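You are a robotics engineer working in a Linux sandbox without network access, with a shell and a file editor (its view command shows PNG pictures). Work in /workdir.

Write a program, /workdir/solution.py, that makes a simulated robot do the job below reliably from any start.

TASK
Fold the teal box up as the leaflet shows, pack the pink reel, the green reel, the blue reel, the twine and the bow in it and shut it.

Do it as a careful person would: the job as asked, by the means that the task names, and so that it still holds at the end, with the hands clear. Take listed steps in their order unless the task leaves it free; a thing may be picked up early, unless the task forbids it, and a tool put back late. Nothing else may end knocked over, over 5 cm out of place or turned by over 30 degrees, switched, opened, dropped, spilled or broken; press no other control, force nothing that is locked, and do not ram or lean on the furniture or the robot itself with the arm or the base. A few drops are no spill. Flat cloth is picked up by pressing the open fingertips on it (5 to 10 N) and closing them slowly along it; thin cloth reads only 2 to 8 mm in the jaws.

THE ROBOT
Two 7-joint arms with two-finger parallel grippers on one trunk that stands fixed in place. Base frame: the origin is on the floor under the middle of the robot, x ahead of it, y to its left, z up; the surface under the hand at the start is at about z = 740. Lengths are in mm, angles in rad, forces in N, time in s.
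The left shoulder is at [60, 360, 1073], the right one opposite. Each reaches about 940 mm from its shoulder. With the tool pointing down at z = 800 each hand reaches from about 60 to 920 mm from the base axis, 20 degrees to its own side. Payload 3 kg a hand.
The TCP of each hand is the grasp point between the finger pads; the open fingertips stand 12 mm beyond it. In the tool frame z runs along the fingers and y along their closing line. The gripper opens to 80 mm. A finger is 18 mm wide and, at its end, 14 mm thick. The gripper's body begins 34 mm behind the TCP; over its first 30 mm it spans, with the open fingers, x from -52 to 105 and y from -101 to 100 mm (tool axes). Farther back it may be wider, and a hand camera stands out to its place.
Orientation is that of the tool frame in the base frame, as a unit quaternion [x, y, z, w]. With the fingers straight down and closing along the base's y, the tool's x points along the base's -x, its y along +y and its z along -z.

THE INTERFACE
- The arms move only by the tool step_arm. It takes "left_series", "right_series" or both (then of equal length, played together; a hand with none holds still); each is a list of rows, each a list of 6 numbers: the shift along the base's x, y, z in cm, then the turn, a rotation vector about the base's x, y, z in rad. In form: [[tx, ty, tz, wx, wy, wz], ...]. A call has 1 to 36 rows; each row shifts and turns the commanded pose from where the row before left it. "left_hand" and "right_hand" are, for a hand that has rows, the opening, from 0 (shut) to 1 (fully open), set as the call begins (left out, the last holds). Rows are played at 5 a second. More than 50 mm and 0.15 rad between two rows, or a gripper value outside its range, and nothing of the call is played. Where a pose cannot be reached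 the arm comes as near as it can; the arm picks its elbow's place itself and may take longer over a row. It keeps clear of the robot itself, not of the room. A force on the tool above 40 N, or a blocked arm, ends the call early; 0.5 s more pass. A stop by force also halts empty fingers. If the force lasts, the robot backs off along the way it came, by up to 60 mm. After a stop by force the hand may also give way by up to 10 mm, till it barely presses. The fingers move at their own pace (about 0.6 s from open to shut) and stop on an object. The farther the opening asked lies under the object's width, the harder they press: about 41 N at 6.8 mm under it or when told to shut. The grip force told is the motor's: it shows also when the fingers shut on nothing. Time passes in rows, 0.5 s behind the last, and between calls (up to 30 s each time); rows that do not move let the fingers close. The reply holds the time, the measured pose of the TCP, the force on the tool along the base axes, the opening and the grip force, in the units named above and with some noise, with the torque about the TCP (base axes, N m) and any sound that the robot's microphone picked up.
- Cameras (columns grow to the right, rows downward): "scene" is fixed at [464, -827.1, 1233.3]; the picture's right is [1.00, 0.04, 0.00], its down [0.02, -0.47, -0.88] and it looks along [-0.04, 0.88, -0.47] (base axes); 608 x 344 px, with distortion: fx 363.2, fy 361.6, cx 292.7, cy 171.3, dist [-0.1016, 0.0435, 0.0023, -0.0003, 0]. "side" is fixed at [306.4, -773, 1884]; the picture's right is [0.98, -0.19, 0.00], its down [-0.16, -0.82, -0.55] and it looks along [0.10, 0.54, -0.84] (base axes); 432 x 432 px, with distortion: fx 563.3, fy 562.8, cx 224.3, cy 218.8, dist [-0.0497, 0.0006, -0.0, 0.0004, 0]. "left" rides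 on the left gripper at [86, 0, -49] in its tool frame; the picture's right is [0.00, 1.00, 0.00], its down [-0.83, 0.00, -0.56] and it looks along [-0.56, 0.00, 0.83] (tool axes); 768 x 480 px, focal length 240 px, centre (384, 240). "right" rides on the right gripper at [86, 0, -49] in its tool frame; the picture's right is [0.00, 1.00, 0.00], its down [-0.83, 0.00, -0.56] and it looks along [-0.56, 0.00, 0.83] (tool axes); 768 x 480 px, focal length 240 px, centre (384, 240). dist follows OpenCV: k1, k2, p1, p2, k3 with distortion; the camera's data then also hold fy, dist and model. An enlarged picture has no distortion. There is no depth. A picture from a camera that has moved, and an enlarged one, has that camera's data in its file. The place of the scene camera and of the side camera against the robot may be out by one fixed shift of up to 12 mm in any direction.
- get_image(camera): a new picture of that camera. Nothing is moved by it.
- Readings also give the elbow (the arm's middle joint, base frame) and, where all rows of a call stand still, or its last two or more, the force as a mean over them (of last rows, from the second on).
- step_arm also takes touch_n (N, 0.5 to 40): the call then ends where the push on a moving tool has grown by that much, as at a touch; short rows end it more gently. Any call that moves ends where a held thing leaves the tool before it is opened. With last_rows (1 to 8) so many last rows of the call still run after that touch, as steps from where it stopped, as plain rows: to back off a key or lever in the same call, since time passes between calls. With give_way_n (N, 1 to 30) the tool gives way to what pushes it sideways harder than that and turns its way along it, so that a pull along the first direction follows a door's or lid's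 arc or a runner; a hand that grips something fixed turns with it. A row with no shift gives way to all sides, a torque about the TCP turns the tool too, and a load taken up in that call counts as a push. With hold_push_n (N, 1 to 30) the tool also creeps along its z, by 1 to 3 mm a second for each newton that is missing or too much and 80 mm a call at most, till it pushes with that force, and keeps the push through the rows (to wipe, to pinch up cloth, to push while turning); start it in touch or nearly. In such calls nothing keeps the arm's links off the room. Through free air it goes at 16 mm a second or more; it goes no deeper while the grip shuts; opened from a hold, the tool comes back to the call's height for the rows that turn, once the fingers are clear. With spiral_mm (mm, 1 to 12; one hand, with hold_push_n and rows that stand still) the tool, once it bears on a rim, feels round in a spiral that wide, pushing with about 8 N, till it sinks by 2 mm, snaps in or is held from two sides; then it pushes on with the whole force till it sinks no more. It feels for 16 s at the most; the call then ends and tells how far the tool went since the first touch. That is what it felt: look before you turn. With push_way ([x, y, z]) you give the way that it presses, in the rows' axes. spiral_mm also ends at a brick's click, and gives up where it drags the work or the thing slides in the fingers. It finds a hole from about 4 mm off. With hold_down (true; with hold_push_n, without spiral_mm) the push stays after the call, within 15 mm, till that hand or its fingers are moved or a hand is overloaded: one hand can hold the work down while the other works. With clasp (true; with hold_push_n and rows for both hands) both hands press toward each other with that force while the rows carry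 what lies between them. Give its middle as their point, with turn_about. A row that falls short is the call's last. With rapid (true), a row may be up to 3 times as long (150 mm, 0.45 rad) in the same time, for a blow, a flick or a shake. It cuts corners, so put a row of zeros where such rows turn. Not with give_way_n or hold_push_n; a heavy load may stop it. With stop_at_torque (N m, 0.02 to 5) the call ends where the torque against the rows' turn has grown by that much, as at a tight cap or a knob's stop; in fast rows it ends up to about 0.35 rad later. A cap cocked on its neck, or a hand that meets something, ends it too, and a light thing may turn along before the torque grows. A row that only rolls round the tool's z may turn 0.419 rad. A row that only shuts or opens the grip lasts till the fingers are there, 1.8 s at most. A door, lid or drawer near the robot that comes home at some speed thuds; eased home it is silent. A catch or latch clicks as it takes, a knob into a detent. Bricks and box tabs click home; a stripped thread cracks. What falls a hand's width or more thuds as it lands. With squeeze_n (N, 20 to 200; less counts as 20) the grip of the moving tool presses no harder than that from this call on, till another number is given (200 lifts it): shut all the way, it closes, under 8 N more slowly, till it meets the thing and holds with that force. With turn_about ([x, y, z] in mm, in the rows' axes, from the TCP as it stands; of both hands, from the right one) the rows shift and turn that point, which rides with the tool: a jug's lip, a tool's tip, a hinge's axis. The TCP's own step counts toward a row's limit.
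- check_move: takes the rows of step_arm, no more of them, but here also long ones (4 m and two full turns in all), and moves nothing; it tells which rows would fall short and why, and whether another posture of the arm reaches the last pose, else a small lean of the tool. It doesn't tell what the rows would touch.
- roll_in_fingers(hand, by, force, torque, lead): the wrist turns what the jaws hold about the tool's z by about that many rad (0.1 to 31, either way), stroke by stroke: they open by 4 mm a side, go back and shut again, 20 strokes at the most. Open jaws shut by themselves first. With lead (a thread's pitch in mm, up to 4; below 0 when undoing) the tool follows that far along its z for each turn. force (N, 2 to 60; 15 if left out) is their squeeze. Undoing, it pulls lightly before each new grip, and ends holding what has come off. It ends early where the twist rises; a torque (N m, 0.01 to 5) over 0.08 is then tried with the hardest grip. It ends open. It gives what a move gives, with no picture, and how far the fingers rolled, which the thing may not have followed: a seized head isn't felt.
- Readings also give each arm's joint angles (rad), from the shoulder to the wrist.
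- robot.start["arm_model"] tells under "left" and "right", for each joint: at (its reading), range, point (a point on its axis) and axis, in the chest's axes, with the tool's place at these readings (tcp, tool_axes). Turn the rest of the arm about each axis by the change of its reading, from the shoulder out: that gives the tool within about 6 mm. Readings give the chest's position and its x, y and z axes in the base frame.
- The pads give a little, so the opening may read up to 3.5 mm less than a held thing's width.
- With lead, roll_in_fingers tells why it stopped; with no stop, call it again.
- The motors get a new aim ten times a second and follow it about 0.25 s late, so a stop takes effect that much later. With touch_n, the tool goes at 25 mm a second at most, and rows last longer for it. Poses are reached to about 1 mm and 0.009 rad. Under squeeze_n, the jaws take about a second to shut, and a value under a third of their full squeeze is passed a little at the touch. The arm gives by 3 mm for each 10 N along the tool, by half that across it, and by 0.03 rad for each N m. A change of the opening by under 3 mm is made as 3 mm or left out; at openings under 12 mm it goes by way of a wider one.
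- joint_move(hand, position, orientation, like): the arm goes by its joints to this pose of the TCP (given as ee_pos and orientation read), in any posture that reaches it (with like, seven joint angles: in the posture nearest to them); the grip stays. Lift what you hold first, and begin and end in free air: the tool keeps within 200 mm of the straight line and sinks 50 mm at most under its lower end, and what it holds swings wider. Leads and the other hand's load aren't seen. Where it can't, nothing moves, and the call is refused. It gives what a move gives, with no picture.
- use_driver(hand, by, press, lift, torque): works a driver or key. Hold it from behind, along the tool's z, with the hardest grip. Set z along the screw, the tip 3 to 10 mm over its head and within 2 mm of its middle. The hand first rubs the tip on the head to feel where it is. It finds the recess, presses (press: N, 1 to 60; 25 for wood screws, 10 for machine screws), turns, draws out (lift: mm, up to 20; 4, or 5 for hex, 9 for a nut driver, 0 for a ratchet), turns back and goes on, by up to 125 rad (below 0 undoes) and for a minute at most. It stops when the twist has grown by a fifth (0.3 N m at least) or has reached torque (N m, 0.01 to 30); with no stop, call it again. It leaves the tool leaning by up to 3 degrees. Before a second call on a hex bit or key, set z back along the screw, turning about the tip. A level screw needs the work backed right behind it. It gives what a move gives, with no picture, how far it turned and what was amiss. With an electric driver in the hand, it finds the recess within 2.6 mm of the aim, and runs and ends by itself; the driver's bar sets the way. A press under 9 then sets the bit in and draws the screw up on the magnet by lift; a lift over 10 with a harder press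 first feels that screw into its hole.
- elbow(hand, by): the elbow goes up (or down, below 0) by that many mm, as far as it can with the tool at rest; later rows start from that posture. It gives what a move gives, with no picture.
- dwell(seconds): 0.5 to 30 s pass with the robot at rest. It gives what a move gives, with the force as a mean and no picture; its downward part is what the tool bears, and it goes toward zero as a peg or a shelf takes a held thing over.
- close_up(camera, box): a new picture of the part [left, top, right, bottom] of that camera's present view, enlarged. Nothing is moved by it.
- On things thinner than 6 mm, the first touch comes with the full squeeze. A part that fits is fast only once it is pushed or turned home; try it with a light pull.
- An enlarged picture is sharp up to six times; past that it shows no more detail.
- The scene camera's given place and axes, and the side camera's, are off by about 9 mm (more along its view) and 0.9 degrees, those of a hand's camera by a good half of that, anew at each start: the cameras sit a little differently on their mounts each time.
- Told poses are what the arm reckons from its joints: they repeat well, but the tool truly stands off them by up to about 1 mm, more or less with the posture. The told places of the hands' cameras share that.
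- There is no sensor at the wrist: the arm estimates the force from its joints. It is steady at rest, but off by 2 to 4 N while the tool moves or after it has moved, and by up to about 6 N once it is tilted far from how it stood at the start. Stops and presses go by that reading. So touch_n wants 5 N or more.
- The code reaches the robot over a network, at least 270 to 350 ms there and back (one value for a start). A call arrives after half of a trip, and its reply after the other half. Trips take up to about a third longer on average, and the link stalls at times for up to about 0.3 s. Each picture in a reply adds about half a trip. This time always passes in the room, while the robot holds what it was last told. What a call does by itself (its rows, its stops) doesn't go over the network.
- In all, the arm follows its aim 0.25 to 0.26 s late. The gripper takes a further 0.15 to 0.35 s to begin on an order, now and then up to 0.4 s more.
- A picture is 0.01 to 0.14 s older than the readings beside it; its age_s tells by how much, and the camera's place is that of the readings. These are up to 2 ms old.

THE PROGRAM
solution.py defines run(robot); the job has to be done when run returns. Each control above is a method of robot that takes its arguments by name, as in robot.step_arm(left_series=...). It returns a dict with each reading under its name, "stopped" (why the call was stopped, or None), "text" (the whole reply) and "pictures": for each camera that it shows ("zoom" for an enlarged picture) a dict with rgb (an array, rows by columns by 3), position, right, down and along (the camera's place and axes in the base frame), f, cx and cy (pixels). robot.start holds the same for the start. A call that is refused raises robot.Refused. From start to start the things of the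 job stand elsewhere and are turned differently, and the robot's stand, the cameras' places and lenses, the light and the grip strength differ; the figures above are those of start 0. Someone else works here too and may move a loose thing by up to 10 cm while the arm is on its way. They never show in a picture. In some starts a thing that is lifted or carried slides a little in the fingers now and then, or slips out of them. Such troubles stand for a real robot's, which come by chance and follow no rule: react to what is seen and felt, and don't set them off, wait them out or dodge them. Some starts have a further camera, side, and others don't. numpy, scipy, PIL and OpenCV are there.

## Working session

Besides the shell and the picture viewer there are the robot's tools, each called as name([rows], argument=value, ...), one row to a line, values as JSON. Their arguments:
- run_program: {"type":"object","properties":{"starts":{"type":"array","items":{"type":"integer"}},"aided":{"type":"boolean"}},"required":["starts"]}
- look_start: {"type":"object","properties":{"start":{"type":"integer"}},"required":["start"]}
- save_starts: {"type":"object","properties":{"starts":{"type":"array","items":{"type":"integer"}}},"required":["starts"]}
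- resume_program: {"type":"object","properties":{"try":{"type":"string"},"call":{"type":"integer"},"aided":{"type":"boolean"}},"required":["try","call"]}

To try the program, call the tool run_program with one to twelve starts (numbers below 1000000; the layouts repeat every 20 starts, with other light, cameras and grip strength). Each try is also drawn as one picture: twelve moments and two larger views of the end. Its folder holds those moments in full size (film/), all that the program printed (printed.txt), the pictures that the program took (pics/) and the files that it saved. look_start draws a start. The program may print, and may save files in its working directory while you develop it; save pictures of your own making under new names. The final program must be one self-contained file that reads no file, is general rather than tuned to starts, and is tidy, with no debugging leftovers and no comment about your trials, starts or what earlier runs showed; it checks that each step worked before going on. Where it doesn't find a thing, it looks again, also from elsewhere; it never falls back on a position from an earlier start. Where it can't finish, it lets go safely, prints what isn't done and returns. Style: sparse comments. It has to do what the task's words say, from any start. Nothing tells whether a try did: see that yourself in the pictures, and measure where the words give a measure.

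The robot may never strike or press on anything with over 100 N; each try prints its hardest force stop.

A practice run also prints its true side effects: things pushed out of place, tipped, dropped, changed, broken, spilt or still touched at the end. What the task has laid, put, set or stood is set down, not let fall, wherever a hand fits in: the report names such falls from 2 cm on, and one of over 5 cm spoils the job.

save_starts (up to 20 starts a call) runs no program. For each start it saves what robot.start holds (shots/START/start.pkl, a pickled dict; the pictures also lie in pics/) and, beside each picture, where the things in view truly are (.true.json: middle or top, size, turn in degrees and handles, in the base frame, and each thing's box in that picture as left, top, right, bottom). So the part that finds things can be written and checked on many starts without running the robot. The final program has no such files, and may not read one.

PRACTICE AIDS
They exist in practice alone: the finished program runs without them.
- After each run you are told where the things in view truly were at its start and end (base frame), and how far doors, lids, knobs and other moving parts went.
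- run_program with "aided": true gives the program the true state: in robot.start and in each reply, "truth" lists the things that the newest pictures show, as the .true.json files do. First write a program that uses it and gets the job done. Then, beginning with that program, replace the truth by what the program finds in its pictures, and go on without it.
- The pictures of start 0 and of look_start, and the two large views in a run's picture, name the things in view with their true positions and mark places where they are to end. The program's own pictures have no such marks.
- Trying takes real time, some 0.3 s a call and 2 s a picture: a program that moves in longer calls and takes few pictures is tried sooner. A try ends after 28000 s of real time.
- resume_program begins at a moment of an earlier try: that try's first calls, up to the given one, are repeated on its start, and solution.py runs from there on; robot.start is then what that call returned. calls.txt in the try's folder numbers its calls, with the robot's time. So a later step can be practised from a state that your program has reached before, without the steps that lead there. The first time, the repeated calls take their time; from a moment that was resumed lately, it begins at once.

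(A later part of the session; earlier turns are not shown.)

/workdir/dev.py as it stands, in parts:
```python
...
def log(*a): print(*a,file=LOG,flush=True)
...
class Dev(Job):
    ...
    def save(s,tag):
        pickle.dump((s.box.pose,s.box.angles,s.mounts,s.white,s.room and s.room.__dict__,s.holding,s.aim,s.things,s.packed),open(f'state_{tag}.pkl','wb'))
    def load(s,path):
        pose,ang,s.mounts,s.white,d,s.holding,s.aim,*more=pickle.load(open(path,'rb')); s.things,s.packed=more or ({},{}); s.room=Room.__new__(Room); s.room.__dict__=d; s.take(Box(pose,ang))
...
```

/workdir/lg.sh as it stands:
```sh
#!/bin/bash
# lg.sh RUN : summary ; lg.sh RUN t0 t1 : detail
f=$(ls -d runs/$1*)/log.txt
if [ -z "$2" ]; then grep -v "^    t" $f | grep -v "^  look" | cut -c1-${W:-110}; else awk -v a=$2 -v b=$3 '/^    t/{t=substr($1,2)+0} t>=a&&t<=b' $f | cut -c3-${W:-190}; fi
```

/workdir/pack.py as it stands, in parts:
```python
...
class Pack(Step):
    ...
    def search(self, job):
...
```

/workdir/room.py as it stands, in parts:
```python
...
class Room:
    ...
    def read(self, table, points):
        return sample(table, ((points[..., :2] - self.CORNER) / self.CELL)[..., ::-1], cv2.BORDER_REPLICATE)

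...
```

```bash
cd /workdir; for s in 100 108; do echo == $s; ./lg.sh 075_start$s; done; for s in 104 105 106 107 109 113; do echo == $s; ./lg.sh 075_start$s | grep -v "^STEP\|find" ; done
```

```text
== 100
STEP -1 finding the box t0 [0.0,0.0,0.0]
  find v1 moved[417.9,-58.6,197.9] err[7.0,-1.6,-0.1]
STEP 0 the near side t98 [424.4,-57.6,198.3]
 SLIDE [424.4,-57.6,198.3] [444.0,-280.0,180.0]
  find v8 moved[43.5,-200.3,-20.4] err[0.1,-0.0,-0.1]
 SLID [467.9,-258.0,177.9]
STEP 1 the far side t230 [465.7,-257.2,177.8]
STEP 2 the near front ear t307 [464.8,-258.1,176.9]
STEP 3 the far front ear t361 [463.7,-256.7,177.0]
 SLIDE [463.7,-256.7,177.0] [476.0,-290.0,195.0]
  find v20 moved[7.3,-30.3,17.9] err[-0.7,0.2,0.1] fe+=93/95 s+=87/84 fe-=-35/-35 s-=86/84 be+=-34/-34
 SLID [470.7,-289.0,195.1]
STEP 4 the front wall t474 [470.0,-288.4,195.2]
STEP 5 the far back ear t623 [472.9,-293.0,194.7]
STEP 6 the near back ear t676 [471.7,-290.6,194.9]
STEP 7 the flap t708 [471.8,-290.2,194.7]
 SLIDE [471.8,-290.2,194.7] [524.0,-110.0,185.0]
  find v38 moved[49.9,178.5,-10.0] err[0.6,0.4,0.0] be+=94/93 s+=89/88 fe+=90/94 top=82/81 inner=97/97 be-=93/
 SLID [522.5,-111.5,185.0]
STEP 8 the far wing t839 [522.8,-110.3,185.2]
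STEP 9 the near wing t914 [523.2,-111.2,184.4]
! t941 a hand met more force than it should @do/fold_up/go
  find v47 moved[1.3,0.3,1.5] err[0.2,0.7,0.0] be+=94/93 s+=89/88 fe+=90/94 top=82/81 w+=7/0 inner=97/97 be-=9
! t1015 a hand met more force than it should @do/fold_up/grip_edge
  find v51 moved[-0.1,-1.4,0.0] err[-0.2,1.0,-0.0] be+=94/93 s+=89/88 fe+=90/94 top=82/81 w+=7/0 inner=97/97 b
STEP 10 the back wall t1122 [523.3,-108.7,186.5]
STEP 11 packing the pink reel t1186 [516.6,-109.2,186.9]
STEP 12 packing the green reel t1253 [517.3,-109.6,187.0]
STEP 13 packing the blue reel t1316 [517.3,-109.4,187.0]
STEP 14 packing the twine t1376 [517.1,-109.7,187.0]
STEP 15 packing the bow t1437 [517.3,-109.9,187.0]
STEP 16 shutting the lid t1495 [517.1,-109.6,187.0]
== 108
STEP -1 finding the box t0 [0.0,0.0,0.0]
  find v1 moved[423.4,-26.7,184.3] err[-2.5,-1.1,-0.7]
STEP 0 the near side t91 [420.0,-26.9,185.0]
STEP 1 the far side t168 [419.1,-26.4,184.6]
STEP 2 the near front ear t244 [417.7,-27.9,183.6]
 SLIDE [417.7,-27.9,183.6] [420.0,-120.0,180.0]
  find v14 moved[1.4,-91.7,-3.8] err[-1.7,-0.3,-0.0] be+=-36/-36 s+=86/85 be-=-34/-35 s-=86/86 fe+=-36/-38
 SLID [417.7,-119.7,180.0]
STEP 3 the far front ear t344 [415.3,-119.4,180.3]
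STEP 4 the front wall t373 [415.5,-120.1,180.3]
STEP 5 the far back ear t519 [415.3,-123.1,180.1]
STEP 6 the near back ear t570 [415.4,-122.0,180.2]
 SLIDE [415.4,-122.0,180.2] [444.0,40.0,175.0]
  find v32 moved[33.8,162.6,-5.3] err[1.2,-0.5,0.2] top=83/81 fe+=90/95 front=89/90 inner=96/97 s+=89/89
 SLID [445.9,40.5,175.2]
STEP 7 the flap t674 [446.1,41.2,175.3]
STEP 8 the far wing t736 [446.3,41.4,175.4]
! t780 a hand met more force than it should @do/fold_up/go
  find v42 moved[-2.1,1.9,-0.8] err[1.5,-0.3,-0.2] top=83/81 fe+=90/95 flap=50/49 front=89/89 inner=96/97 s+=8
STEP 9 the near wing t882 [442.5,41.9,174.0]
 SLIDE [442.5,41.9,174.0] [492.0,70.0,180.0]
  find v48 moved[53.4,27.3,5.8] err[0.8,-0.9,0.3] top=83/81 fe+=90/95 front=89/88 inner=96/97 s+=89/90 flap=50
 SLID [494.2,69.9,180.3]
STEP 10 the back wall t1003 [493.2,71.3,180.9]
STEP 11 packing the pink reel t1067 [489.5,75.8,181.3]
STEP 12 packing the green reel t1121 [489.6,75.0,181.3]
STEP 13 packing the blue reel t1175 [489.5,75.1,181.4]
STEP 14 packing the twine t1228 [489.5,75.0,181.4]
STEP 15 packing the bow t1280 [489.5,74.8,181.4]
STEP 16 shutting the lid t1339 [489.6,75.0,181.4]
== 104
  REFUSED it found no way there; nothing moved
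 SLIDE [536.8,-189.2,147.4] [524.0,-230.0,185.0]
 SLID [522.1,-225.3,176.8]
 SLIDE [517.0,-225.7,175.4] [548.0,-100.0,180.0]
 SLID [549.5,-101.1,179.7]
== 105
 SLIDE [435.7,8.6,176.9] [404.0,-340.0,175.0]
 SLID [405.3,-336.6,175.9]
 SLIDE [400.0,-334.7,175.1] [380.0,-30.0,175.0]
 SLID [374.2,-28.6,175.7]
 SLIDE [372.6,-29.8,175.8] [396.0,70.0,170.0]
 SLID [400.9,68.7,169.7]
 SLIDE [396.1,69.4,170.1] [492.0,70.0,180.0]
 SLID [492.2,70.6,180.5]
== 106
 SLIDE [563.1,-248.2,140.8] [516.0,-260.0,185.0]
 SLID [533.0,-258.6,173.7]
 SLIDE [532.5,-254.9,172.6] [516.0,-250.0,190.0]
 SLID [508.7,-252.6,190.1]
 SLIDE [508.4,-253.4,189.2] [548.0,-100.0,180.0]
 SLID [547.9,-100.6,179.9]
== 107
 SLIDE [539.7,-31.7,197.6] [532.0,-50.0,185.0]
 SLID [530.9,-45.0,190.4]
 SLIDE [530.9,-45.0,190.4] [532.0,-50.0,185.0]
 SLID [530.4,-47.7,187.4]
== 109
 SLIDE [642.5,-218.6,155.5] [572.0,-170.0,180.0]
 SLID [605.1,-176.7,168.7]
 SLIDE [601.3,-177.4,167.0] [556.0,-180.0,180.0]
 SLID [552.0,-176.4,180.0]
 SLIDE [551.0,-178.4,180.3] [564.0,-90.0,180.0]
 SLID [565.4,-89.4,180.0]
== 113
 SLIDE [546.3,-306.3,196.7] [484.0,-260.0,180.0]
 SLID [505.1,-265.5,184.9]
 SLIDE [502.9,-264.8,183.5] [540.0,-260.0,180.0]
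 SLID [542.3,-260.1,180.2]
 SLIDE [541.7,-259.5,180.2] [484.0,-150.0,180.0]
 SLID [484.9,-149.3,180.1]
 SLIDE [487.1,-150.6,179.1] [540.0,-150.0,180.0]
 SLID [542.0,-150.5,180.1]
```

```bash
cd /workdir && W=210 ./lg.sh 075_start108 1280 1345; ls runs/075_start108/pics | tail -12
```

```text
  t1282 hop r 1.6s sw35 e[0.6,-0.0,0.2] q[-1.4,0.6,1.6,2.5,-0.8,0.9,-0.8] 
  t1283 transit R[0.6,330.0,190.1] e[0.6,-0.0,0.1] F[0.8,0.6,-0.3] g40 
  t1285 approach L[0.2,11.9,159.9] e[0.2,0.1,-0.1] F[-0.6,0.3,-0.7] g68 
  t1289 hop l 4.7s sw33 e[0.5,0.1,0.0] q[-1.5,0.6,1.6,2.8,-1.0,0.7,0.8] 
  t1290 transit L[78.2,-191.4,119.9] e[0.4,0.4,-0.1] F[0.1,2.0,-1.0] g68 
  t1295 approach L[154.9,-211.4,70.3] e[0.6,0.2,0.3] F[0.4,0.7,-0.6] g68 
  t1299 pick_up L[154.1,-211.5,49.8] e[0.3,-0.0,-0.2] F[0.9,-1.2,-0.8] g68 
  t1301 go L[154.2,-211.8,24.4] e[0.4,-0.3,-0.8] F[-1.4,0.2,-0.7] g68 
  t1303 go L[154.3,-211.4,21.9] e[0.0,0.0,0.0] F[-2.1,-0.6,-0.7] g68 touch
  t1305 go L[153.7,-211.8,27.0] e[-0.1,-0.3,-0.2] F[-1.0,0.2,-2.3] g68 
  t1308 go L[153.6,-211.8,27.0] e[-0.2,-0.3,-0.2] F[-1.0,0.1,-2.0] g43 
  t1316 go L[-39.7,-27.7,79.5] e[0.3,0.3,0.0] F[0.8,0.5,-1.6] g43 
look v73 check err[1.5,-0.8,0.4] top=83/81 fe-=90/91 s-=89/88 inner=96/97 front=89/90 flap=50/50 be-=93/93 fe+=90/95 s+=89/89
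  t1319 set_down L[-39.7,-27.7,79.6] e[0.3,0.3,0.1] F[0.8,0.6,-1.6] g43 
  t1322 go L[-39.8,-27.4,35.3] e[0.2,0.6,0.8] F[0.8,-1.3,2.8] g43 
  t1325 go L[-40.2,-26.9,29.7] e[0.0,0.0,0.0] F[-0.3,0.6,-0.7] g43 touch
  t1327 go L[-39.2,-26.8,29.6] e[1.0,0.2,-0.1] F[-1.3,-0.4,-1.1] g51 
  t1330 go L[-39.3,-27.8,79.9] e[0.9,-0.8,0.2] F[0.1,2.6,-2.2] g51 
  t1332 go L[-39.6,-27.4,130.1] e[0.6,-0.4,0.1] F[-0.3,2.8,-1.8] g51 
  t1336 hop l 3.9s sw33 e[0.8,0.1,-0.2] q[-0.6,0.6,1.3,2.3,-0.8,0.8,-0.4] 
  t1337 transit L[0.5,11.8,159.7] e[0.5,-0.2,-0.3] F[-1.3,0.6,-0.8] g80 
look v74 l moved[0.1,0.2,-0.0] err[1.4,-1.0,0.4] flap=50/50 top=83/81 inner=96/97 s+=89/88 be+=93/93 s-=89/87 be-=93/94 front=89/90 fe+=90/95
EP 16 shutting the lid t1339 [489.6,75.0,181.4]
  t1342 hop l 3.9s sw36 e[-0.0,0.2,-0.1] q[-1.1,0.7,1.3,2.6,-0.1,0.2,-1.4] 
  t1344 transit L[-0.2,-77.9,130.0] e[-0.2,0.1,0.0] F[1.2,2.4,-1.3] g80 
look v75 l moved[-0.2,-0.3,0.1] err[1.6,-0.8,0.4] top=83/81 flap=50/50 inner=96/97 front=89/91 fe+=90/95 fe-=90/91 s+=89/88 s-=89/87
681_left.json
681_left.png
692_left.json
692_left.png
697_left.json
697_left.png
705_right.json
705_right.png
714_left.json
714_left.png
730_left.json
730_left.png
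```

```bash
cd /workdir && W=230 ./lg.sh 075_start100 914 1122 | grep -v hop; echo; W=230 ./lg.sh 075_start108 736 790 | grep -v hop
```

```text
  t920 transit l[0.2,146.3,17.1] e[0.4,3.2,-0.5] F[5.2,-2.6,23.3] g70 R[139.8,247.9,129.9] e[-0.6,-0.1,-0.1] F[0.4,-1.4,0.1] g0 
look v45 r moved[-0.6,0.2,0.1] err[0.4,-1.0,0.5] be-=93/93 be+=94/93 w-=95/96 flap=50/51 s-=89/87 s+=89/88
  t924 sink l[-0.4,146.5,17.1] e[0.3,3.2,-0.5] F[5.2,-2.5,23.7] g70 R[139.9,248.1,15.9] e[-0.5,0.1,-0.1] F[-1.0,-1.8,0.6] g0 
  t928 go l[-0.4,146.5,17.1] e[0.3,3.2,-0.5] F[5.1,-2.4,23.2] g70 R[140.7,247.8,12.6] e[0.0,0.0,0.0] F[-0.1,-2.6,-0.3] g0 touch
  t930 go l[-0.4,146.5,17.1] e[0.3,3.2,-0.5] F[5.0,-2.2,23.1] g70 R[138.8,248.3,13.9] e[-0.6,0.3,-0.2] F[-0.1,-1.2,-0.3] g0 
  t935 go l[-1.1,146.3,17.3] e[-0.4,2.9,-0.3] F[4.3,-2.0,23.2] g70 R[132.9,249.1,13.9] e[0.0,0.0,0.0] F[-0.7,-1.4,-0.2] g0 touch
  t937 go l[-2.5,146.3,17.1] e[-1.8,2.9,-0.5] F[2.8,-0.2,23.5] g70 R[130.1,249.9,13.2] e[1.2,0.8,-0.4] F[5.8,1.1,0.5] g0 
  t941 go l[-5.0,145.3,17.7] e[-4.3,1.9,0.1] F[0.4,-0.7,1.8] g70 R[120.6,249.3,35.0] e[0.0,0.0,0.0] F[-0.2,-1.8,-0.9] g0 stopped in row 17 (left hand): the force on the tool passed its limit at 40 N (the readings are from after 
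t941 a hand met more force than it should @do/fold_up/go
  t944 go l[-5.3,145.1,17.7] e[-4.6,1.8,0.1] F[0.3,-1.1,2.5] g70 R[120.5,249.5,190.0] e[0.2,0.1,0.0] F[-1.0,-1.0,0.1] g0 
  t947 go L[-4.5,136.8,189.5] e[0.5,0.5,-0.5] F[-0.1,-1.4,-0.6] g70 
  t958 transit L[-370.2,-200.0,350.0] e[-0.2,-0.0,0.0] F[-0.9,0.8,-0.9] g80 
  t968 transit R[-370.7,200.1,350.0] e[-0.7,0.1,0.0] F[-1.2,-0.5,-0.5] g79 
find v47 moved[1.3,0.3,1.5] err[0.2,0.7,0.0] be+=94/93 s+=89/88 fe+=90/94 top=82/81 w+=7/0 inner=97/97 be-=93/93
  t981 transit R[-0.2,375.5,190.1] e[-0.2,-0.5,0.1] F[-1.1,-1.5,-0.4] g79 
  t991 transit L[0.0,146.1,129.6] e[0.0,0.1,-0.4] F[-0.4,-1.2,-0.7] g70 
look v48 l moved[-1.7,0.4,-0.0] err[1.8,0.1,-0.0] be-=93/93 be+=94/93 w-=95/96 w+=7/0 flap=50/51 s-=89/87 s+=89/88
  t996 sink L[-0.1,146.4,23.6] e[-0.1,0.4,-0.4] F[-0.4,-0.8,1.5] g70 
  t999 go L[-0.7,147.0,17.7] e[0.0,0.0,0.0] F[-1.4,-1.8,0.7] g70 touch
  t1002 go L[-0.3,146.8,17.3] e[-2.9,1.9,-0.4] F[-1.4,-3.0,25.4] g70 
  t1006 transit l[-0.3,146.8,17.3] e[-2.9,1.9,-0.4] F[-1.3,-3.0,25.3] g70 R[141.1,247.1,130.2] e[0.7,-0.9,0.2] F[-0.0,-1.3,-0.1] g0 
look v49 r moved[1.3,1.7,-0.1] err[0.4,-1.4,-0.1] be+=94/93 be-=93/93 w-=95/96 w+=7/0 flap=50/50 s+=89/88 s-=89/87
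  t1011 sink l[1.0,148.4,17.3] e[-2.9,1.9,-0.4] F[-1.9,-2.3,23.2] g70 R[140.4,247.9,16.4] e[0.0,-0.1,0.4] F[-0.2,-1.6,0.3] g0 
  t1015 go l[1.4,148.1,17.5] e[-2.5,1.7,-0.2] F[-1.7,-2.4,1.6] g70 R[141.4,247.3,12.6] e[0.0,0.0,0.0] F[1.7,-2.2,-0.2] g8 stopped in row 15 (right hand): the force on the tool passed its limit at 55 N (the readings are from afte
t1015 a hand met more force than it should @do/fold_up/grip_edge
  t1018 go L[1.0,139.4,190.0] e[-0.4,-0.0,0.0] F[-0.9,-1.4,-1.5] g70 r[140.5,247.6,12.3] e[-1.0,0.3,-0.3] F[-0.2,-1.6,0.2] g0 
  t1021 go R[140.3,247.7,189.9] e[-0.2,0.1,-0.1] F[-1.0,-1.0,-1.0] g0 
  t1031 transit L[-370.0,-199.8,349.7] e[0.0,0.2,-0.3] F[-0.2,-1.0,-0.1] g80 
  t1041 transit R[-370.2,199.8,350.1] e[-0.2,-0.2,0.1] F[-0.7,-1.9,0.2] g80 
find v51 moved[-0.1,-1.4,0.0] err[-0.2,1.0,-0.0] be+=94/93 s+=89/88 fe+=90/94 top=82/81 w+=7/0 inner=97/97 be-=93/93
  t1054 transit R[0.3,376.0,190.0] e[0.3,0.0,0.0] F[-0.3,-1.7,-0.7] g80 
  t1063 transit L[-0.6,146.5,129.6] e[-0.6,0.5,-0.4] F[-0.1,-1.5,-0.5] g70 
look v52 l moved[-1.3,0.3,-0.1] err[1.0,0.6,-0.1] be-=93/93 be+=94/93 w-=95/96 w+=7/0 flap=50/50 s-=89/87 s+=89/89
  t1068 sink L[0.2,146.0,23.7] e[0.2,0.0,-0.3] F[-0.3,-0.5,0.0] g70 
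  t1071 go L[0.1,146.5,17.5] e[0.0,0.0,0.0] F[-1.5,-1.0,0.7] g70 touch
  t1074 go L[-0.3,147.0,17.1] e[-3.7,2.5,-0.4] F[-2.2,-1.3,24.2] g70 
  t1078 transit l[-0.3,147.0,17.1] e[-3.7,2.5,-0.4] F[-2.2,-1.4,24.2] g70 R[141.0,247.7,130.6] e[0.6,-0.3,0.6] F[-0.3,-1.2,-0.4] g0 
look v53 r moved[1.6,0.7,0.0] err[0.3,-1.0,-0.1] be+=94/93 be-=93/93 w-=95/96 w+=7/0 flap=50/51 s+=89/89 s-=89/87
  t1083 sink l[1.4,147.5,17.1] e[-3.7,2.5,-0.4] F[-2.4,-1.6,24.3] g70 R[140.6,247.6,16.4] e[0.2,-0.4,0.4] F[0.5,-1.1,0.1] g0 
  t1087 go l[1.4,147.5,17.1] e[-3.7,2.5,-0.4] F[-2.1,-1.3,24.2] g70 R[140.7,248.3,12.2] e[0.0,0.0,0.0] F[-1.5,-0.2,2.4] g0 touch
  t1089 go l[1.4,147.5,17.1] e[-3.7,2.5,-0.4] F[-2.0,-1.6,24.6] g70 R[140.0,247.6,13.8] e[0.6,-0.4,0.1] F[-0.4,-0.8,-0.1] g0 
  t1093 go l[1.4,147.5,17.1] e[-3.7,2.5,-0.4] F[-2.1,-1.4,24.2] g70 R[134.0,248.1,13.7] e[0.0,0.0,0.0] F[0.9,-1.2,0.4] g0 touch
  t1095 go l[0.7,147.3,17.1] e[-4.5,2.3,-0.4] F[-1.8,-1.3,23.6] g70 R[132.1,248.6,12.7] e[2.1,0.5,-0.5] F[8.5,0.5,1.4] g0 
  t1101 go l[0.4,147.2,17.1] e[-4.7,2.2,-0.4] F[-2.1,-1.2,23.8] g70 R[116.4,248.8,40.9] e[1.2,0.7,-0.2] F[5.7,0.2,-0.5] g0 
  t1103 go l[0.4,147.2,17.1] e[-4.7,2.2,-0.4] F[-1.7,-0.9,23.7] g70 R[138.2,247.6,18.1] e[-0.8,-0.5,-0.1] F[-0.4,-2.3,0.3] g0 
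  t1109 go l[0.4,147.2,17.1] e[-4.7,2.2,-0.4] F[-2.2,-1.0,23.6] g70 R[67.9,247.6,18.0] e[-0.3,-0.5,2.8] F[-0.2,-1.5,9.1] g0 
  t1119 go l[0.4,147.2,17.1] e[-4.7,2.2,-0.4] F[-2.3,-2.0,24.0] g70 R[119.9,247.2,36.0] e[-0.5,-1.0,-0.4] F[-0.9,-2.5,-0.1] g0 
  t1121 go l[0.5,147.3,17.1] e[-4.7,2.3,-0.4] F[-2.4,-1.6,24.0] g70 R[120.1,248.0,130.0] e[-0.3,-0.1,0.0] F[0.4,-1.3,0.0] g0 
look v54 r moved[-0.3,0.3,0.6] err[-0.5,-1.2,0.5] be+=94/93 be-=93/93 w+=95/97 w-=95/96 flap=50/50 s+=89/89 s-=89/87
EP 10 the back wall t1122 [523.3,-108.7,186.5]

  t740 go L[20.1,136.8,119.1] e[1.4,0.5,-10.9] F[0.0,-0.3,-2.1] g80 
  t744 transit R[-2.9,375.4,189.6] e[0.1,-0.1,-0.4] F[-1.2,0.1,0.2] g0 
  t749 transit L[0.1,145.6,130.3] e[0.1,-0.4,0.3] F[1.5,-0.5,-2.3] g70 
look v39 l moved[-4.3,-0.4,0.3] err[2.0,0.1,0.7] be-=93/93 be+=93/93 flap=50/51 s-=89/88 s+=89/89
  t753 sink L[-0.1,145.9,23.9] e[-0.1,-0.1,-0.1] F[0.8,0.8,2.2] g70 
  t756 go L[-0.1,145.6,17.7] e[0.0,0.0,0.0] F[0.4,1.7,0.8] g70 touch
  t760 go L[-0.2,145.7,17.3] e[0.4,1.9,-0.4] F[2.5,1.6,24.5] g70 
  t765 transit l[-0.2,145.7,17.3] e[0.4,1.9,-0.4] F[2.5,1.9,24.4] g70 R[-140.0,247.6,130.1] e[0.4,-0.4,0.1] F[0.9,0.5,0.5] g0 
look v40 r moved[1.7,-0.5,-0.0] err[0.3,0.5,0.7] be+=93/93 be-=93/93 flap=50/51 s+=89/89 s-=89/88
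  t769 sink l[1.5,145.4,17.3] e[0.4,1.9,-0.4] F[2.5,1.7,24.4] g70 R[-140.0,247.7,16.0] e[0.4,-0.3,0.0] F[0.3,0.3,0.2] g0 
  t772 go l[1.5,145.4,17.3] e[0.4,1.9,-0.4] F[2.3,1.7,24.4] g70 R[-140.0,248.2,12.2] e[0.0,0.0,0.0] F[2.3,0.5,2.9] g0 touch
  t775 go l[1.5,145.4,17.3] e[0.4,1.9,-0.4] F[2.4,1.7,24.4] g70 R[-139.9,247.3,13.5] e[-0.5,-0.7,-0.2] F[-0.1,0.8,1.0] g0 
  t779 go l[1.5,145.4,17.3] e[0.4,1.9,-0.4] F[2.6,1.6,24.5] g70 R[-133.5,248.7,14.2] e[0.0,0.0,0.0] F[-1.1,-0.1,2.2] g0 touch
  t780 go l[1.6,145.3,17.8] e[0.5,1.8,0.1] F[-0.3,1.3,0.4] g70 R[-133.6,248.7,12.3] e[0.0,0.0,0.0] F[-1.8,0.9,0.9] g0 stopped in row 4 (right hand): the force on the tool passed its limit at 40 N (the readings are from after the
t780 a hand met more force than it should @do/fold_up/go
  t784 go L[1.8,136.9,189.3] e[0.2,0.4,-0.7] F[1.4,0.9,-1.7] g70 r[-133.6,248.3,12.2] e[0.0,-0.4,-0.1] F[-0.5,-1.5,1.1] g0 
  t786 go R[-134.0,248.5,189.6] e[-0.4,0.2,-0.4] F[1.3,-0.4,-0.3] g0 
```

```bash
cd /workdir && python3 -c "
from PIL import Image
import glob,pickle,cv2,numpy as np
ims=[]
for n in (71,72,73,74):
    d=pickle.load(open(f'runs/075_start108/v{n:03d}.pkl','rb'))
    ims.append(cv2.imdecode(d[2],1))
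    print(n,[(t['name'],np.round(t['centre'],0).tolist(),t.get('yaw'),t.get('tilt')) for t in d[4] if 'teal' not in t['name']])
Image.fromarray(np.vstack([np.hstack(ims[:2]),np.hstack(ims[2:])])).save('pics/m.png')
"; grep -n "touch$" runs/075_start1*/log.txt | grep "g4[0-9] touch" | cut -c1-130
```

```text
71 [('pink reel', [490.0, 75.0, 752.0], 125.0, 0), ('green reel', [452.0, 44.0, 752.0], 80.0, 0), ('blue reel', [528.0, 46.0, 752.0], 95.0, 0), ('twine', [450.0, 101.0, 752.0], 95.0, 0), ('bow', [334.0, 282.0, 757.0], 95.0, 0), ('gift wrap work board', [421.0, 250.0, 744.0], 95.0, 0)]
72 [('pink reel', [490.0, 75.0, 752.0], 125.0, 0), ('green reel', [452.0, 44.0, 752.0], 80.0, 0), ('blue reel', [528.0, 46.0, 752.0], 95.0, 0), ('twine', [450.0, 101.0, 752.0], 95.0, 0), ('bow', [334.0, 282.0, 757.0], 95.0, 0), ('gift wrap work board', [421.0, 250.0, 744.0], 95.0, 0)]
73 [('pink reel', [490.0, 75.0, 752.0], 125.0, 0), ('green reel', [452.0, 44.0, 752.0], 80.0, 0), ('blue reel', [528.0, 46.0, 752.0], 95.0, 0), ('twine', [450.0, 101.0, 752.0], 95.0, 0), ('bow', [525.0, 100.0, 811.0], -25.0, 13)]
74 [('pink reel', [488.0, 74.0, 752.0], 125.0, 0), ('green reel', [452.0, 44.0, 752.0], 80.0, 0), ('blue reel', [528.0, 46.0, 752.0], 95.0, 0), ('twine', [450.0, 101.0, 752.0], 95.0, 0), ('bow', [524.0, 97.0, 762.0], -31.0, 28)]
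runs/075_start100/log.txt:381:    t1241 go L[-0.9,2.8,23.4] e[0.0,0.0,0.0] F[0.4,-1.1,-1.1] g43 touch
runs/075_start100/log.txt:404:    t1304 go L[40.1,30.2,22.9] e[0.0,0.0,0.0] F[-0.7,-0.5,0.6] g43 touch
runs/075_start100/log.txt:425:    t1364 go L[-40.7,30.7,22.7] e[0.0,0.0,0.0] F[-0.9,-0.3,1.8] g43 touch
runs/075_start100/log.txt:448:    t1424 go L[38.1,-25.9,22.7] e[0.0,0.0,0.0] F[-0.8,0.9,0.3] g43 touch
runs/075_start100/log.txt:471:    t1483 go L[-37.8,-26.5,22.8] e[0.0,0.0,0.0] F[-1.2,-0.2,1.7] g43 touch
runs/075_start104/log.txt:338:    t1050 go L[0.6,2.1,22.4] e[0.0,0.0,0.0] F[0.4,1.2,1.0] g43 touch
runs/075_start104/log.txt:359:    t1105 go L[40.7,32.0,22.4] e[0.0,0.0,0.0] F[1.0,-0.5,1.8] g43 touch
runs/075_start104/log.txt:380:    t1162 go L[-38.1,30.6,22.5] e[0.0,0.0,0.0] F[0.5,-0.0,3.2] g43 touch
runs/075_start104/log.txt:401:    t1218 go L[40.1,-27.1,22.5] e[0.0,0.0,0.0] F[0.5,-2.0,1.4] g43 touch
runs/075_start104/log.txt:422:    t1270 go L[-38.3,-26.6,22.5] e[0.0,0.0,0.0] F[-0.8,-1.4,1.9] g43 touch
runs/075_start105/log.txt:371:    t1217 go L[-0.8,1.7,22.8] e[0.0,0.0,0.0] F[-0.6,-0.6,-0.7] g43 touch
runs/075_start105/log.txt:394:    t1276 go L[40.4,28.2,22.3] e[0.0,0.0,0.0] F[-1.6,-0.6,0.8] g43 touch
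runs/075_start105/log.txt:415:    t1331 go L[-38.1,30.6,25.3] e[0.0,0.0,0.0] F[-2.5,-0.9,0.0] g43 touch
runs/075_start105/log.txt:438:    t1392 go L[39.0,-27.8,22.5] e[0.0,0.0,0.0] F[-1.5,0.2,-1.1] g43 touch
runs/075_start105/log.txt:461:    t1449 go L[-39.8,-27.9,22.3] e[0.0,0.0,0.0] F[-1.7,-1.1,-0.5] g43 touch
runs/075_start106/log.txt:352:    t1144 go L[0.3,2.8,22.3] e[0.0,0.0,0.0] F[1.4,0.4,2.4] g43 touch
runs/075_start106/log.txt:373:    t1201 go L[40.3,32.7,22.4] e[0.0,0.0,0.0] F[1.2,-0.2,1.8] g43 touch
runs/075_start106/log.txt:394:    t1258 go L[-39.7,29.4,22.8] e[0.0,0.0,0.0] F[0.3,-0.3,2.4] g43 touch
runs/075_start106/log.txt:415:    t1313 go L[38.6,-25.8,22.4] e[0.0,0.0,0.0] F[0.9,0.3,1.1] g43 touch
runs/075_start106/log.txt:436:    t1366 go L[-38.0,-25.8,22.7] e[0.0,0.0,0.0] F[1.8,0.5,1.5] g43 touch
runs/075_start107/log.txt:310:    t951 go L[-0.8,2.2,22.8] e[0.0,0.0,0.0] F[-0.7,-1.4,-0.7] g43 touch
runs/075_start107/log.txt:333:    t1011 go L[39.5,31.1,23.1] e[0.0,0.0,0.0] F[-2.1,0.8,-0.9] g43 touch
runs/075_start107/log.txt:356:    t1071 go L[-39.6,30.6,23.5] e[0.0,0.0,0.0] F[-2.2,0.1,-0.1] g43 touch
runs/075_start107/log.txt:377:    t1128 go L[37.8,-26.5,22.8] e[0.0,0.0,0.0] F[-0.5,-0.7,-0.8] g43 touch
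runs/075_start107/log.txt:400:    t1181 go L[-39.8,-27.3,23.5] e[0.0,0.0,0.0] F[0.1,0.9,-1.3] g43 touch
runs/075_start108/log.txt:369:    t1110 go L[-0.0,1.3,22.8] e[0.0,0.0,0.0] F[-0.2,-0.2,0.3] g43 touch
runs/075_start108/log.txt:392:    t1163 go L[38.1,29.6,22.8] e[0.0,0.0,0.0] F[0.1,-0.8,0.1] g43 touch
runs/075_start108/log.txt:413:    t1216 go L[-37.8,30.2,23.1] e[0.0,0.0,0.0] F[-1.7,1.7,1.3] g43 touch
runs/075_start108/log.txt:434:    t1268 go L[39.8,-28.4,22.6] e[0.0,0.0,0.0] F[-1.8,1.2,-0.2] g43 touch
runs/075_start108/log.txt:457:    t1325 go L[-40.2,-26.9,29.7] e[0.0,0.0,0.0] F[-0.3,0.6,-0.7] g43 touch
runs/075_start109/log.txt:351:    t1099 go L[-1.0,2.2,22.1] e[0.0,0.0,0.0] F[0.2,-0.2,1.1] g43 touch
runs/075_start109/log.txt:374:    t1158 go L[38.8,30.3,22.1] e[0.0,0.0,0.0] F[-0.8,0.3,-1.3] g43 touch
runs/075_start109/log.txt:395:    t1214 go L[-40.3,30.0,22.3] e[0.0,0.0,0.0] F[1.6,2.2,1.6] g43 touch
runs/075_start109/log.txt:418:    t1271 go L[38.2,-25.9,22.0] e[0.0,0.0,0.0] F[-0.1,0.6,-1.2] g43 touch
runs/075_start109/log.txt:439:    t1327 go L[-40.5,-27.6,22.3] e[0.0,0.0,0.0] F[-0.9,1.5,-0.2] g43 touch
runs/075_start113/log.txt:364:    t1128 go L[0.8,2.3,22.8] e[0.0,0.0,0.0] F[0.1,1.9,-0.1] g43 touch
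runs/075_start113/log.txt:385:    t1180 go L[39.5,32.5,22.6] e[0.0,0.0,0.0] F[-1.1,1.2,2.2] g43 touch
runs/075_start113/log.txt:406:    t1236 go L[-38.0,30.2,26.2] e[0.0,0.0,0.0] F[-0.5,0.7,0.5] g43 touch
runs/075_start113/log.txt:427:    t1290 go L[37.6,-24.8,22.7] e[0.0,0.0,0.0] F[-1.5,-0.6,1.9] g43 touch
runs/075_start113/log.txt:448:    t1344 go L[-37.4,-25.3,22.3] e[0.0,0.0,0.0] F[0.0,0.4,2.5] g43 touch
```

View /workdir/pics/m.png

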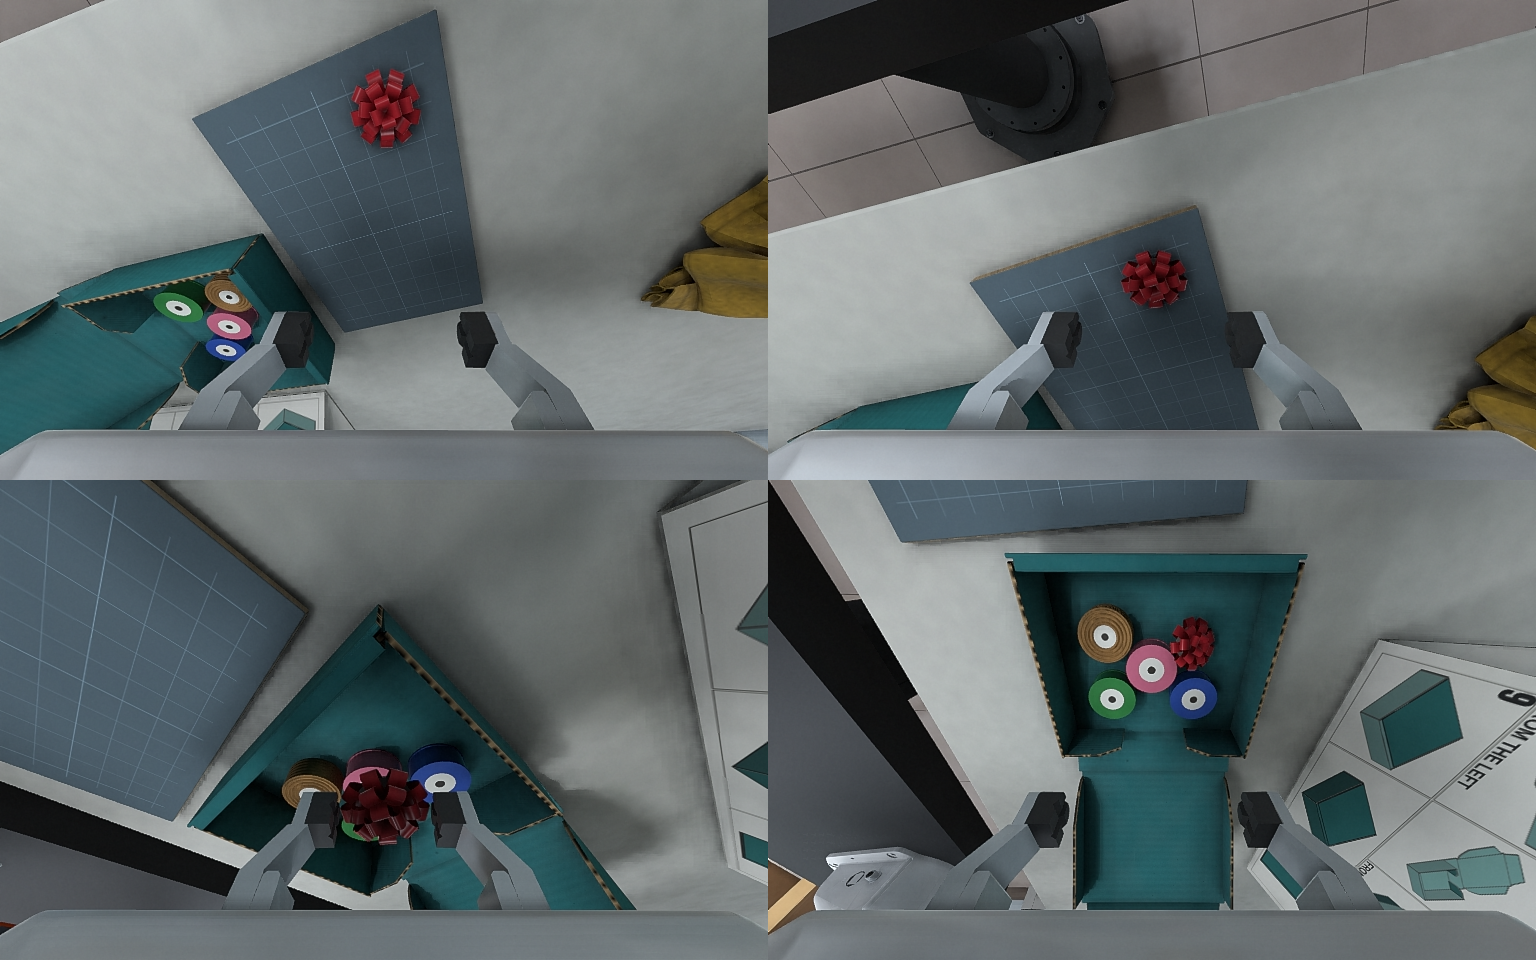

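```bash
cd /workdir && cat > t16.py <<'E'
import re,glob,numpy as np,pickle,json
pat=re.compile(r" ([LR])\[([-\d.]+),([-\d.]+),([-\d.]+)\] e\[([-\d.]+),([-\d.]+),([-\d.]+)\] F\[([-\d.]+),([-\d.]+),([-\d.]+)\] g(\d+)")
for f in sorted(glob.glob('runs/07[15]_*/log.txt')):
    lines=open(f).read().split('\n'); step=''; out=[]
    for i,l in enumerate(lines):
        if l.startswith('STEP'): step=l.split()[1]
        m=pat.search(l)
        if m and l.rstrip().endswith('touch') and m[11]=='0' and float(m[4])<18 and ' sink ' in lines[i-1]:
            try:
                p=pat.search(lines[i+3]); out.append(f"{step}{m[1]}:{float(m[4]):.1f}/{float(p[4])-float(m[4]):+.1f}/{np.hypot(float(p[8]),float(p[9])):.0f}N")
            except Exception: out.append(f"{step}:?")
    print(f[5:17],*out)
E
python3 t16.py; python3 - <<'E'
import json,glob,numpy as np
for s in range(20):
    T={}
    for f in glob.glob(f'/workdir/shots/{s}/pics/*.true.json'):
        d=json.load(open(f)); d=d if isinstance(d,list) else d.get('things',d)
        for t in d:
            if t['name'] in ('pink reel','green reel','blue reel','twine','bow'): T[t['name']]=np.array(t['centre'])
    print(s,*[f"{n[:3]}:{np.hypot(p[0]-60,p[1]-360):.0f}/{np.hypot(p[0]-60,p[1]+360):.0f}" for n,p in T.items() if not 326<np.hypot(p[0]-60,p[1]-360)<782],len(T))
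E
```

```text
071_start80/ 0L:12.5/+0.6/7N 1R:12.6/-0.1/9N 4L:12.4/+1.0/8N 7R:14.3/+0.1/8N 8R:12.5/+0.6/9N 9R:12.7/+0.0/8N 9R:12.7/+1.2/7N
071_start81/ 0L:12.5/+0.5/8N 1R:12.3/+0.2/9N 4L:12.4/+0.7/6N 7R:14.6/+0.2/7N 8R:12.4/+0.5/11N 9R:12.6/+1.0/7N
071_start82/ 0L:12.4/+0.3/8N 1R:12.3/+0.3/9N 4L:12.6/+0.3/7N 7R:14.1/+0.3/9N 8R:12.4/+0.5/6N 9R:12.6/+0.2/6N 9R:12.5/+0.0/9N
071_start85/ 0L:11.9/+0.2/10N 1R:12.4/-0.1/10N 4L:11.9/+0.3/7N
071_start88/ 0L:12.5/+0.3/11N 1R:12.6/+0.0/7N 4L:12.5/+0.6/8N
071_start93/ 0L:12.3/+0.2/7N 1R:12.4/+0.4/10N 4L:12.5/+1.1/3N 7R:14.1/+0.3/9N 8R:12.4/+0.2/9N 9R:12.5/+1.2/6N 9R:12.4/+0.5/10N
071_start97/ 0L:12.3/+0.7/7N 1R:12.5/+0.3/9N 4L:12.2/+0.8/7N 7R:14.4/+0.3/11N 8R:12.4/+0.1/7N 9R:12.4/+0.5/7N
071_start99/ 0L:12.5/+0.6/9N 1R:12.5/+0.2/9N 4L:12.2/+0.2/4N 4L:17.2/+20.8/1N 7R:14.3/+0.1/9N 8R:12.6/+0.0/9N 9R:12.6/+0.8/7N 9R:12.4/+0.8/9N
075_start100 0L:12.3/+0.6/7N 1R:12.7/-0.2/8N 4L:12.5/+0.6/10N 7R:14.2/+0.1/7N 8R:12.1/+0.6/10N 9R:12.6/+0.6/6N 9R:12.2/+0.5/9N
075_start104 0L:12.3/+0.6/9N 1R:12.1/-0.1/8N 4L:12.2/+0.3/8N 7R:14.1/+0.3/8N 8R:11.8/+0.4/10N 9R:12.1/+0.5/8N 9R:12.0/+0.9/10N
075_start105 0L:12.6/+0.6/9N 1R:12.3/-0.1/9N 4L:12.4/+0.8/9N 7R:14.3/+0.0/11N 8R:12.0/+0.2/7N 9R:12.4/+1.5/10N
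075_start106 0L:12.1/+0.6/9N 1R:11.5/+0.3/8N 4L:12.1/+0.7/7N 7R:13.6/+0.5/9N 8R:11.5/+0.7/8N 9R:11.9/+0.6/4N 9R:11.7/+0.9/10N
075_start107 0L:12.7/+0.5/7N 1R:12.3/+0.4/8N 4L:12.7/+0.9/7N 7R:14.2/+1.0/9N 8R:12.3/+0.4/9N 9R:12.3/+0.9/9N
075_start108 0L:12.2/+0.8/9N 1R:12.2/+0.3/5N 4L:12.4/+0.7/7N 7R:14.3/+0.1/9N 8R:12.2/+0.1/2N 8R:12.3/+0.1/8N 9R:12.3/+1.3/11N
075_start109 0L:12.0/+0.8/9N 1R:12.6/+1.3/8N 4L:11.8/+0.6/6N 7R:14.1/+0.3/5N 8R:12.3/+0.5/9N 9R:12.3/+1.0/8N 9R:12.5/+0.5/9N
075_start113 0L:12.5/+0.0/8N 1R:12.3/+0.1/9N 4L:12.4/+0.7/6N 7R:14.2/-0.1/8N 8R:12.1/+0.3/9N 9R:12.3/+0.5/9N
0 pin:296/769 5
1 pin:785/754 5
2 5
3 5
4 5
5 5
6 5
7 5
8 bow:285/698 5
9 5
10 5
11 5
12 5
13 5
14 5
15 5
16 5
17 5
18 5
19 5
```

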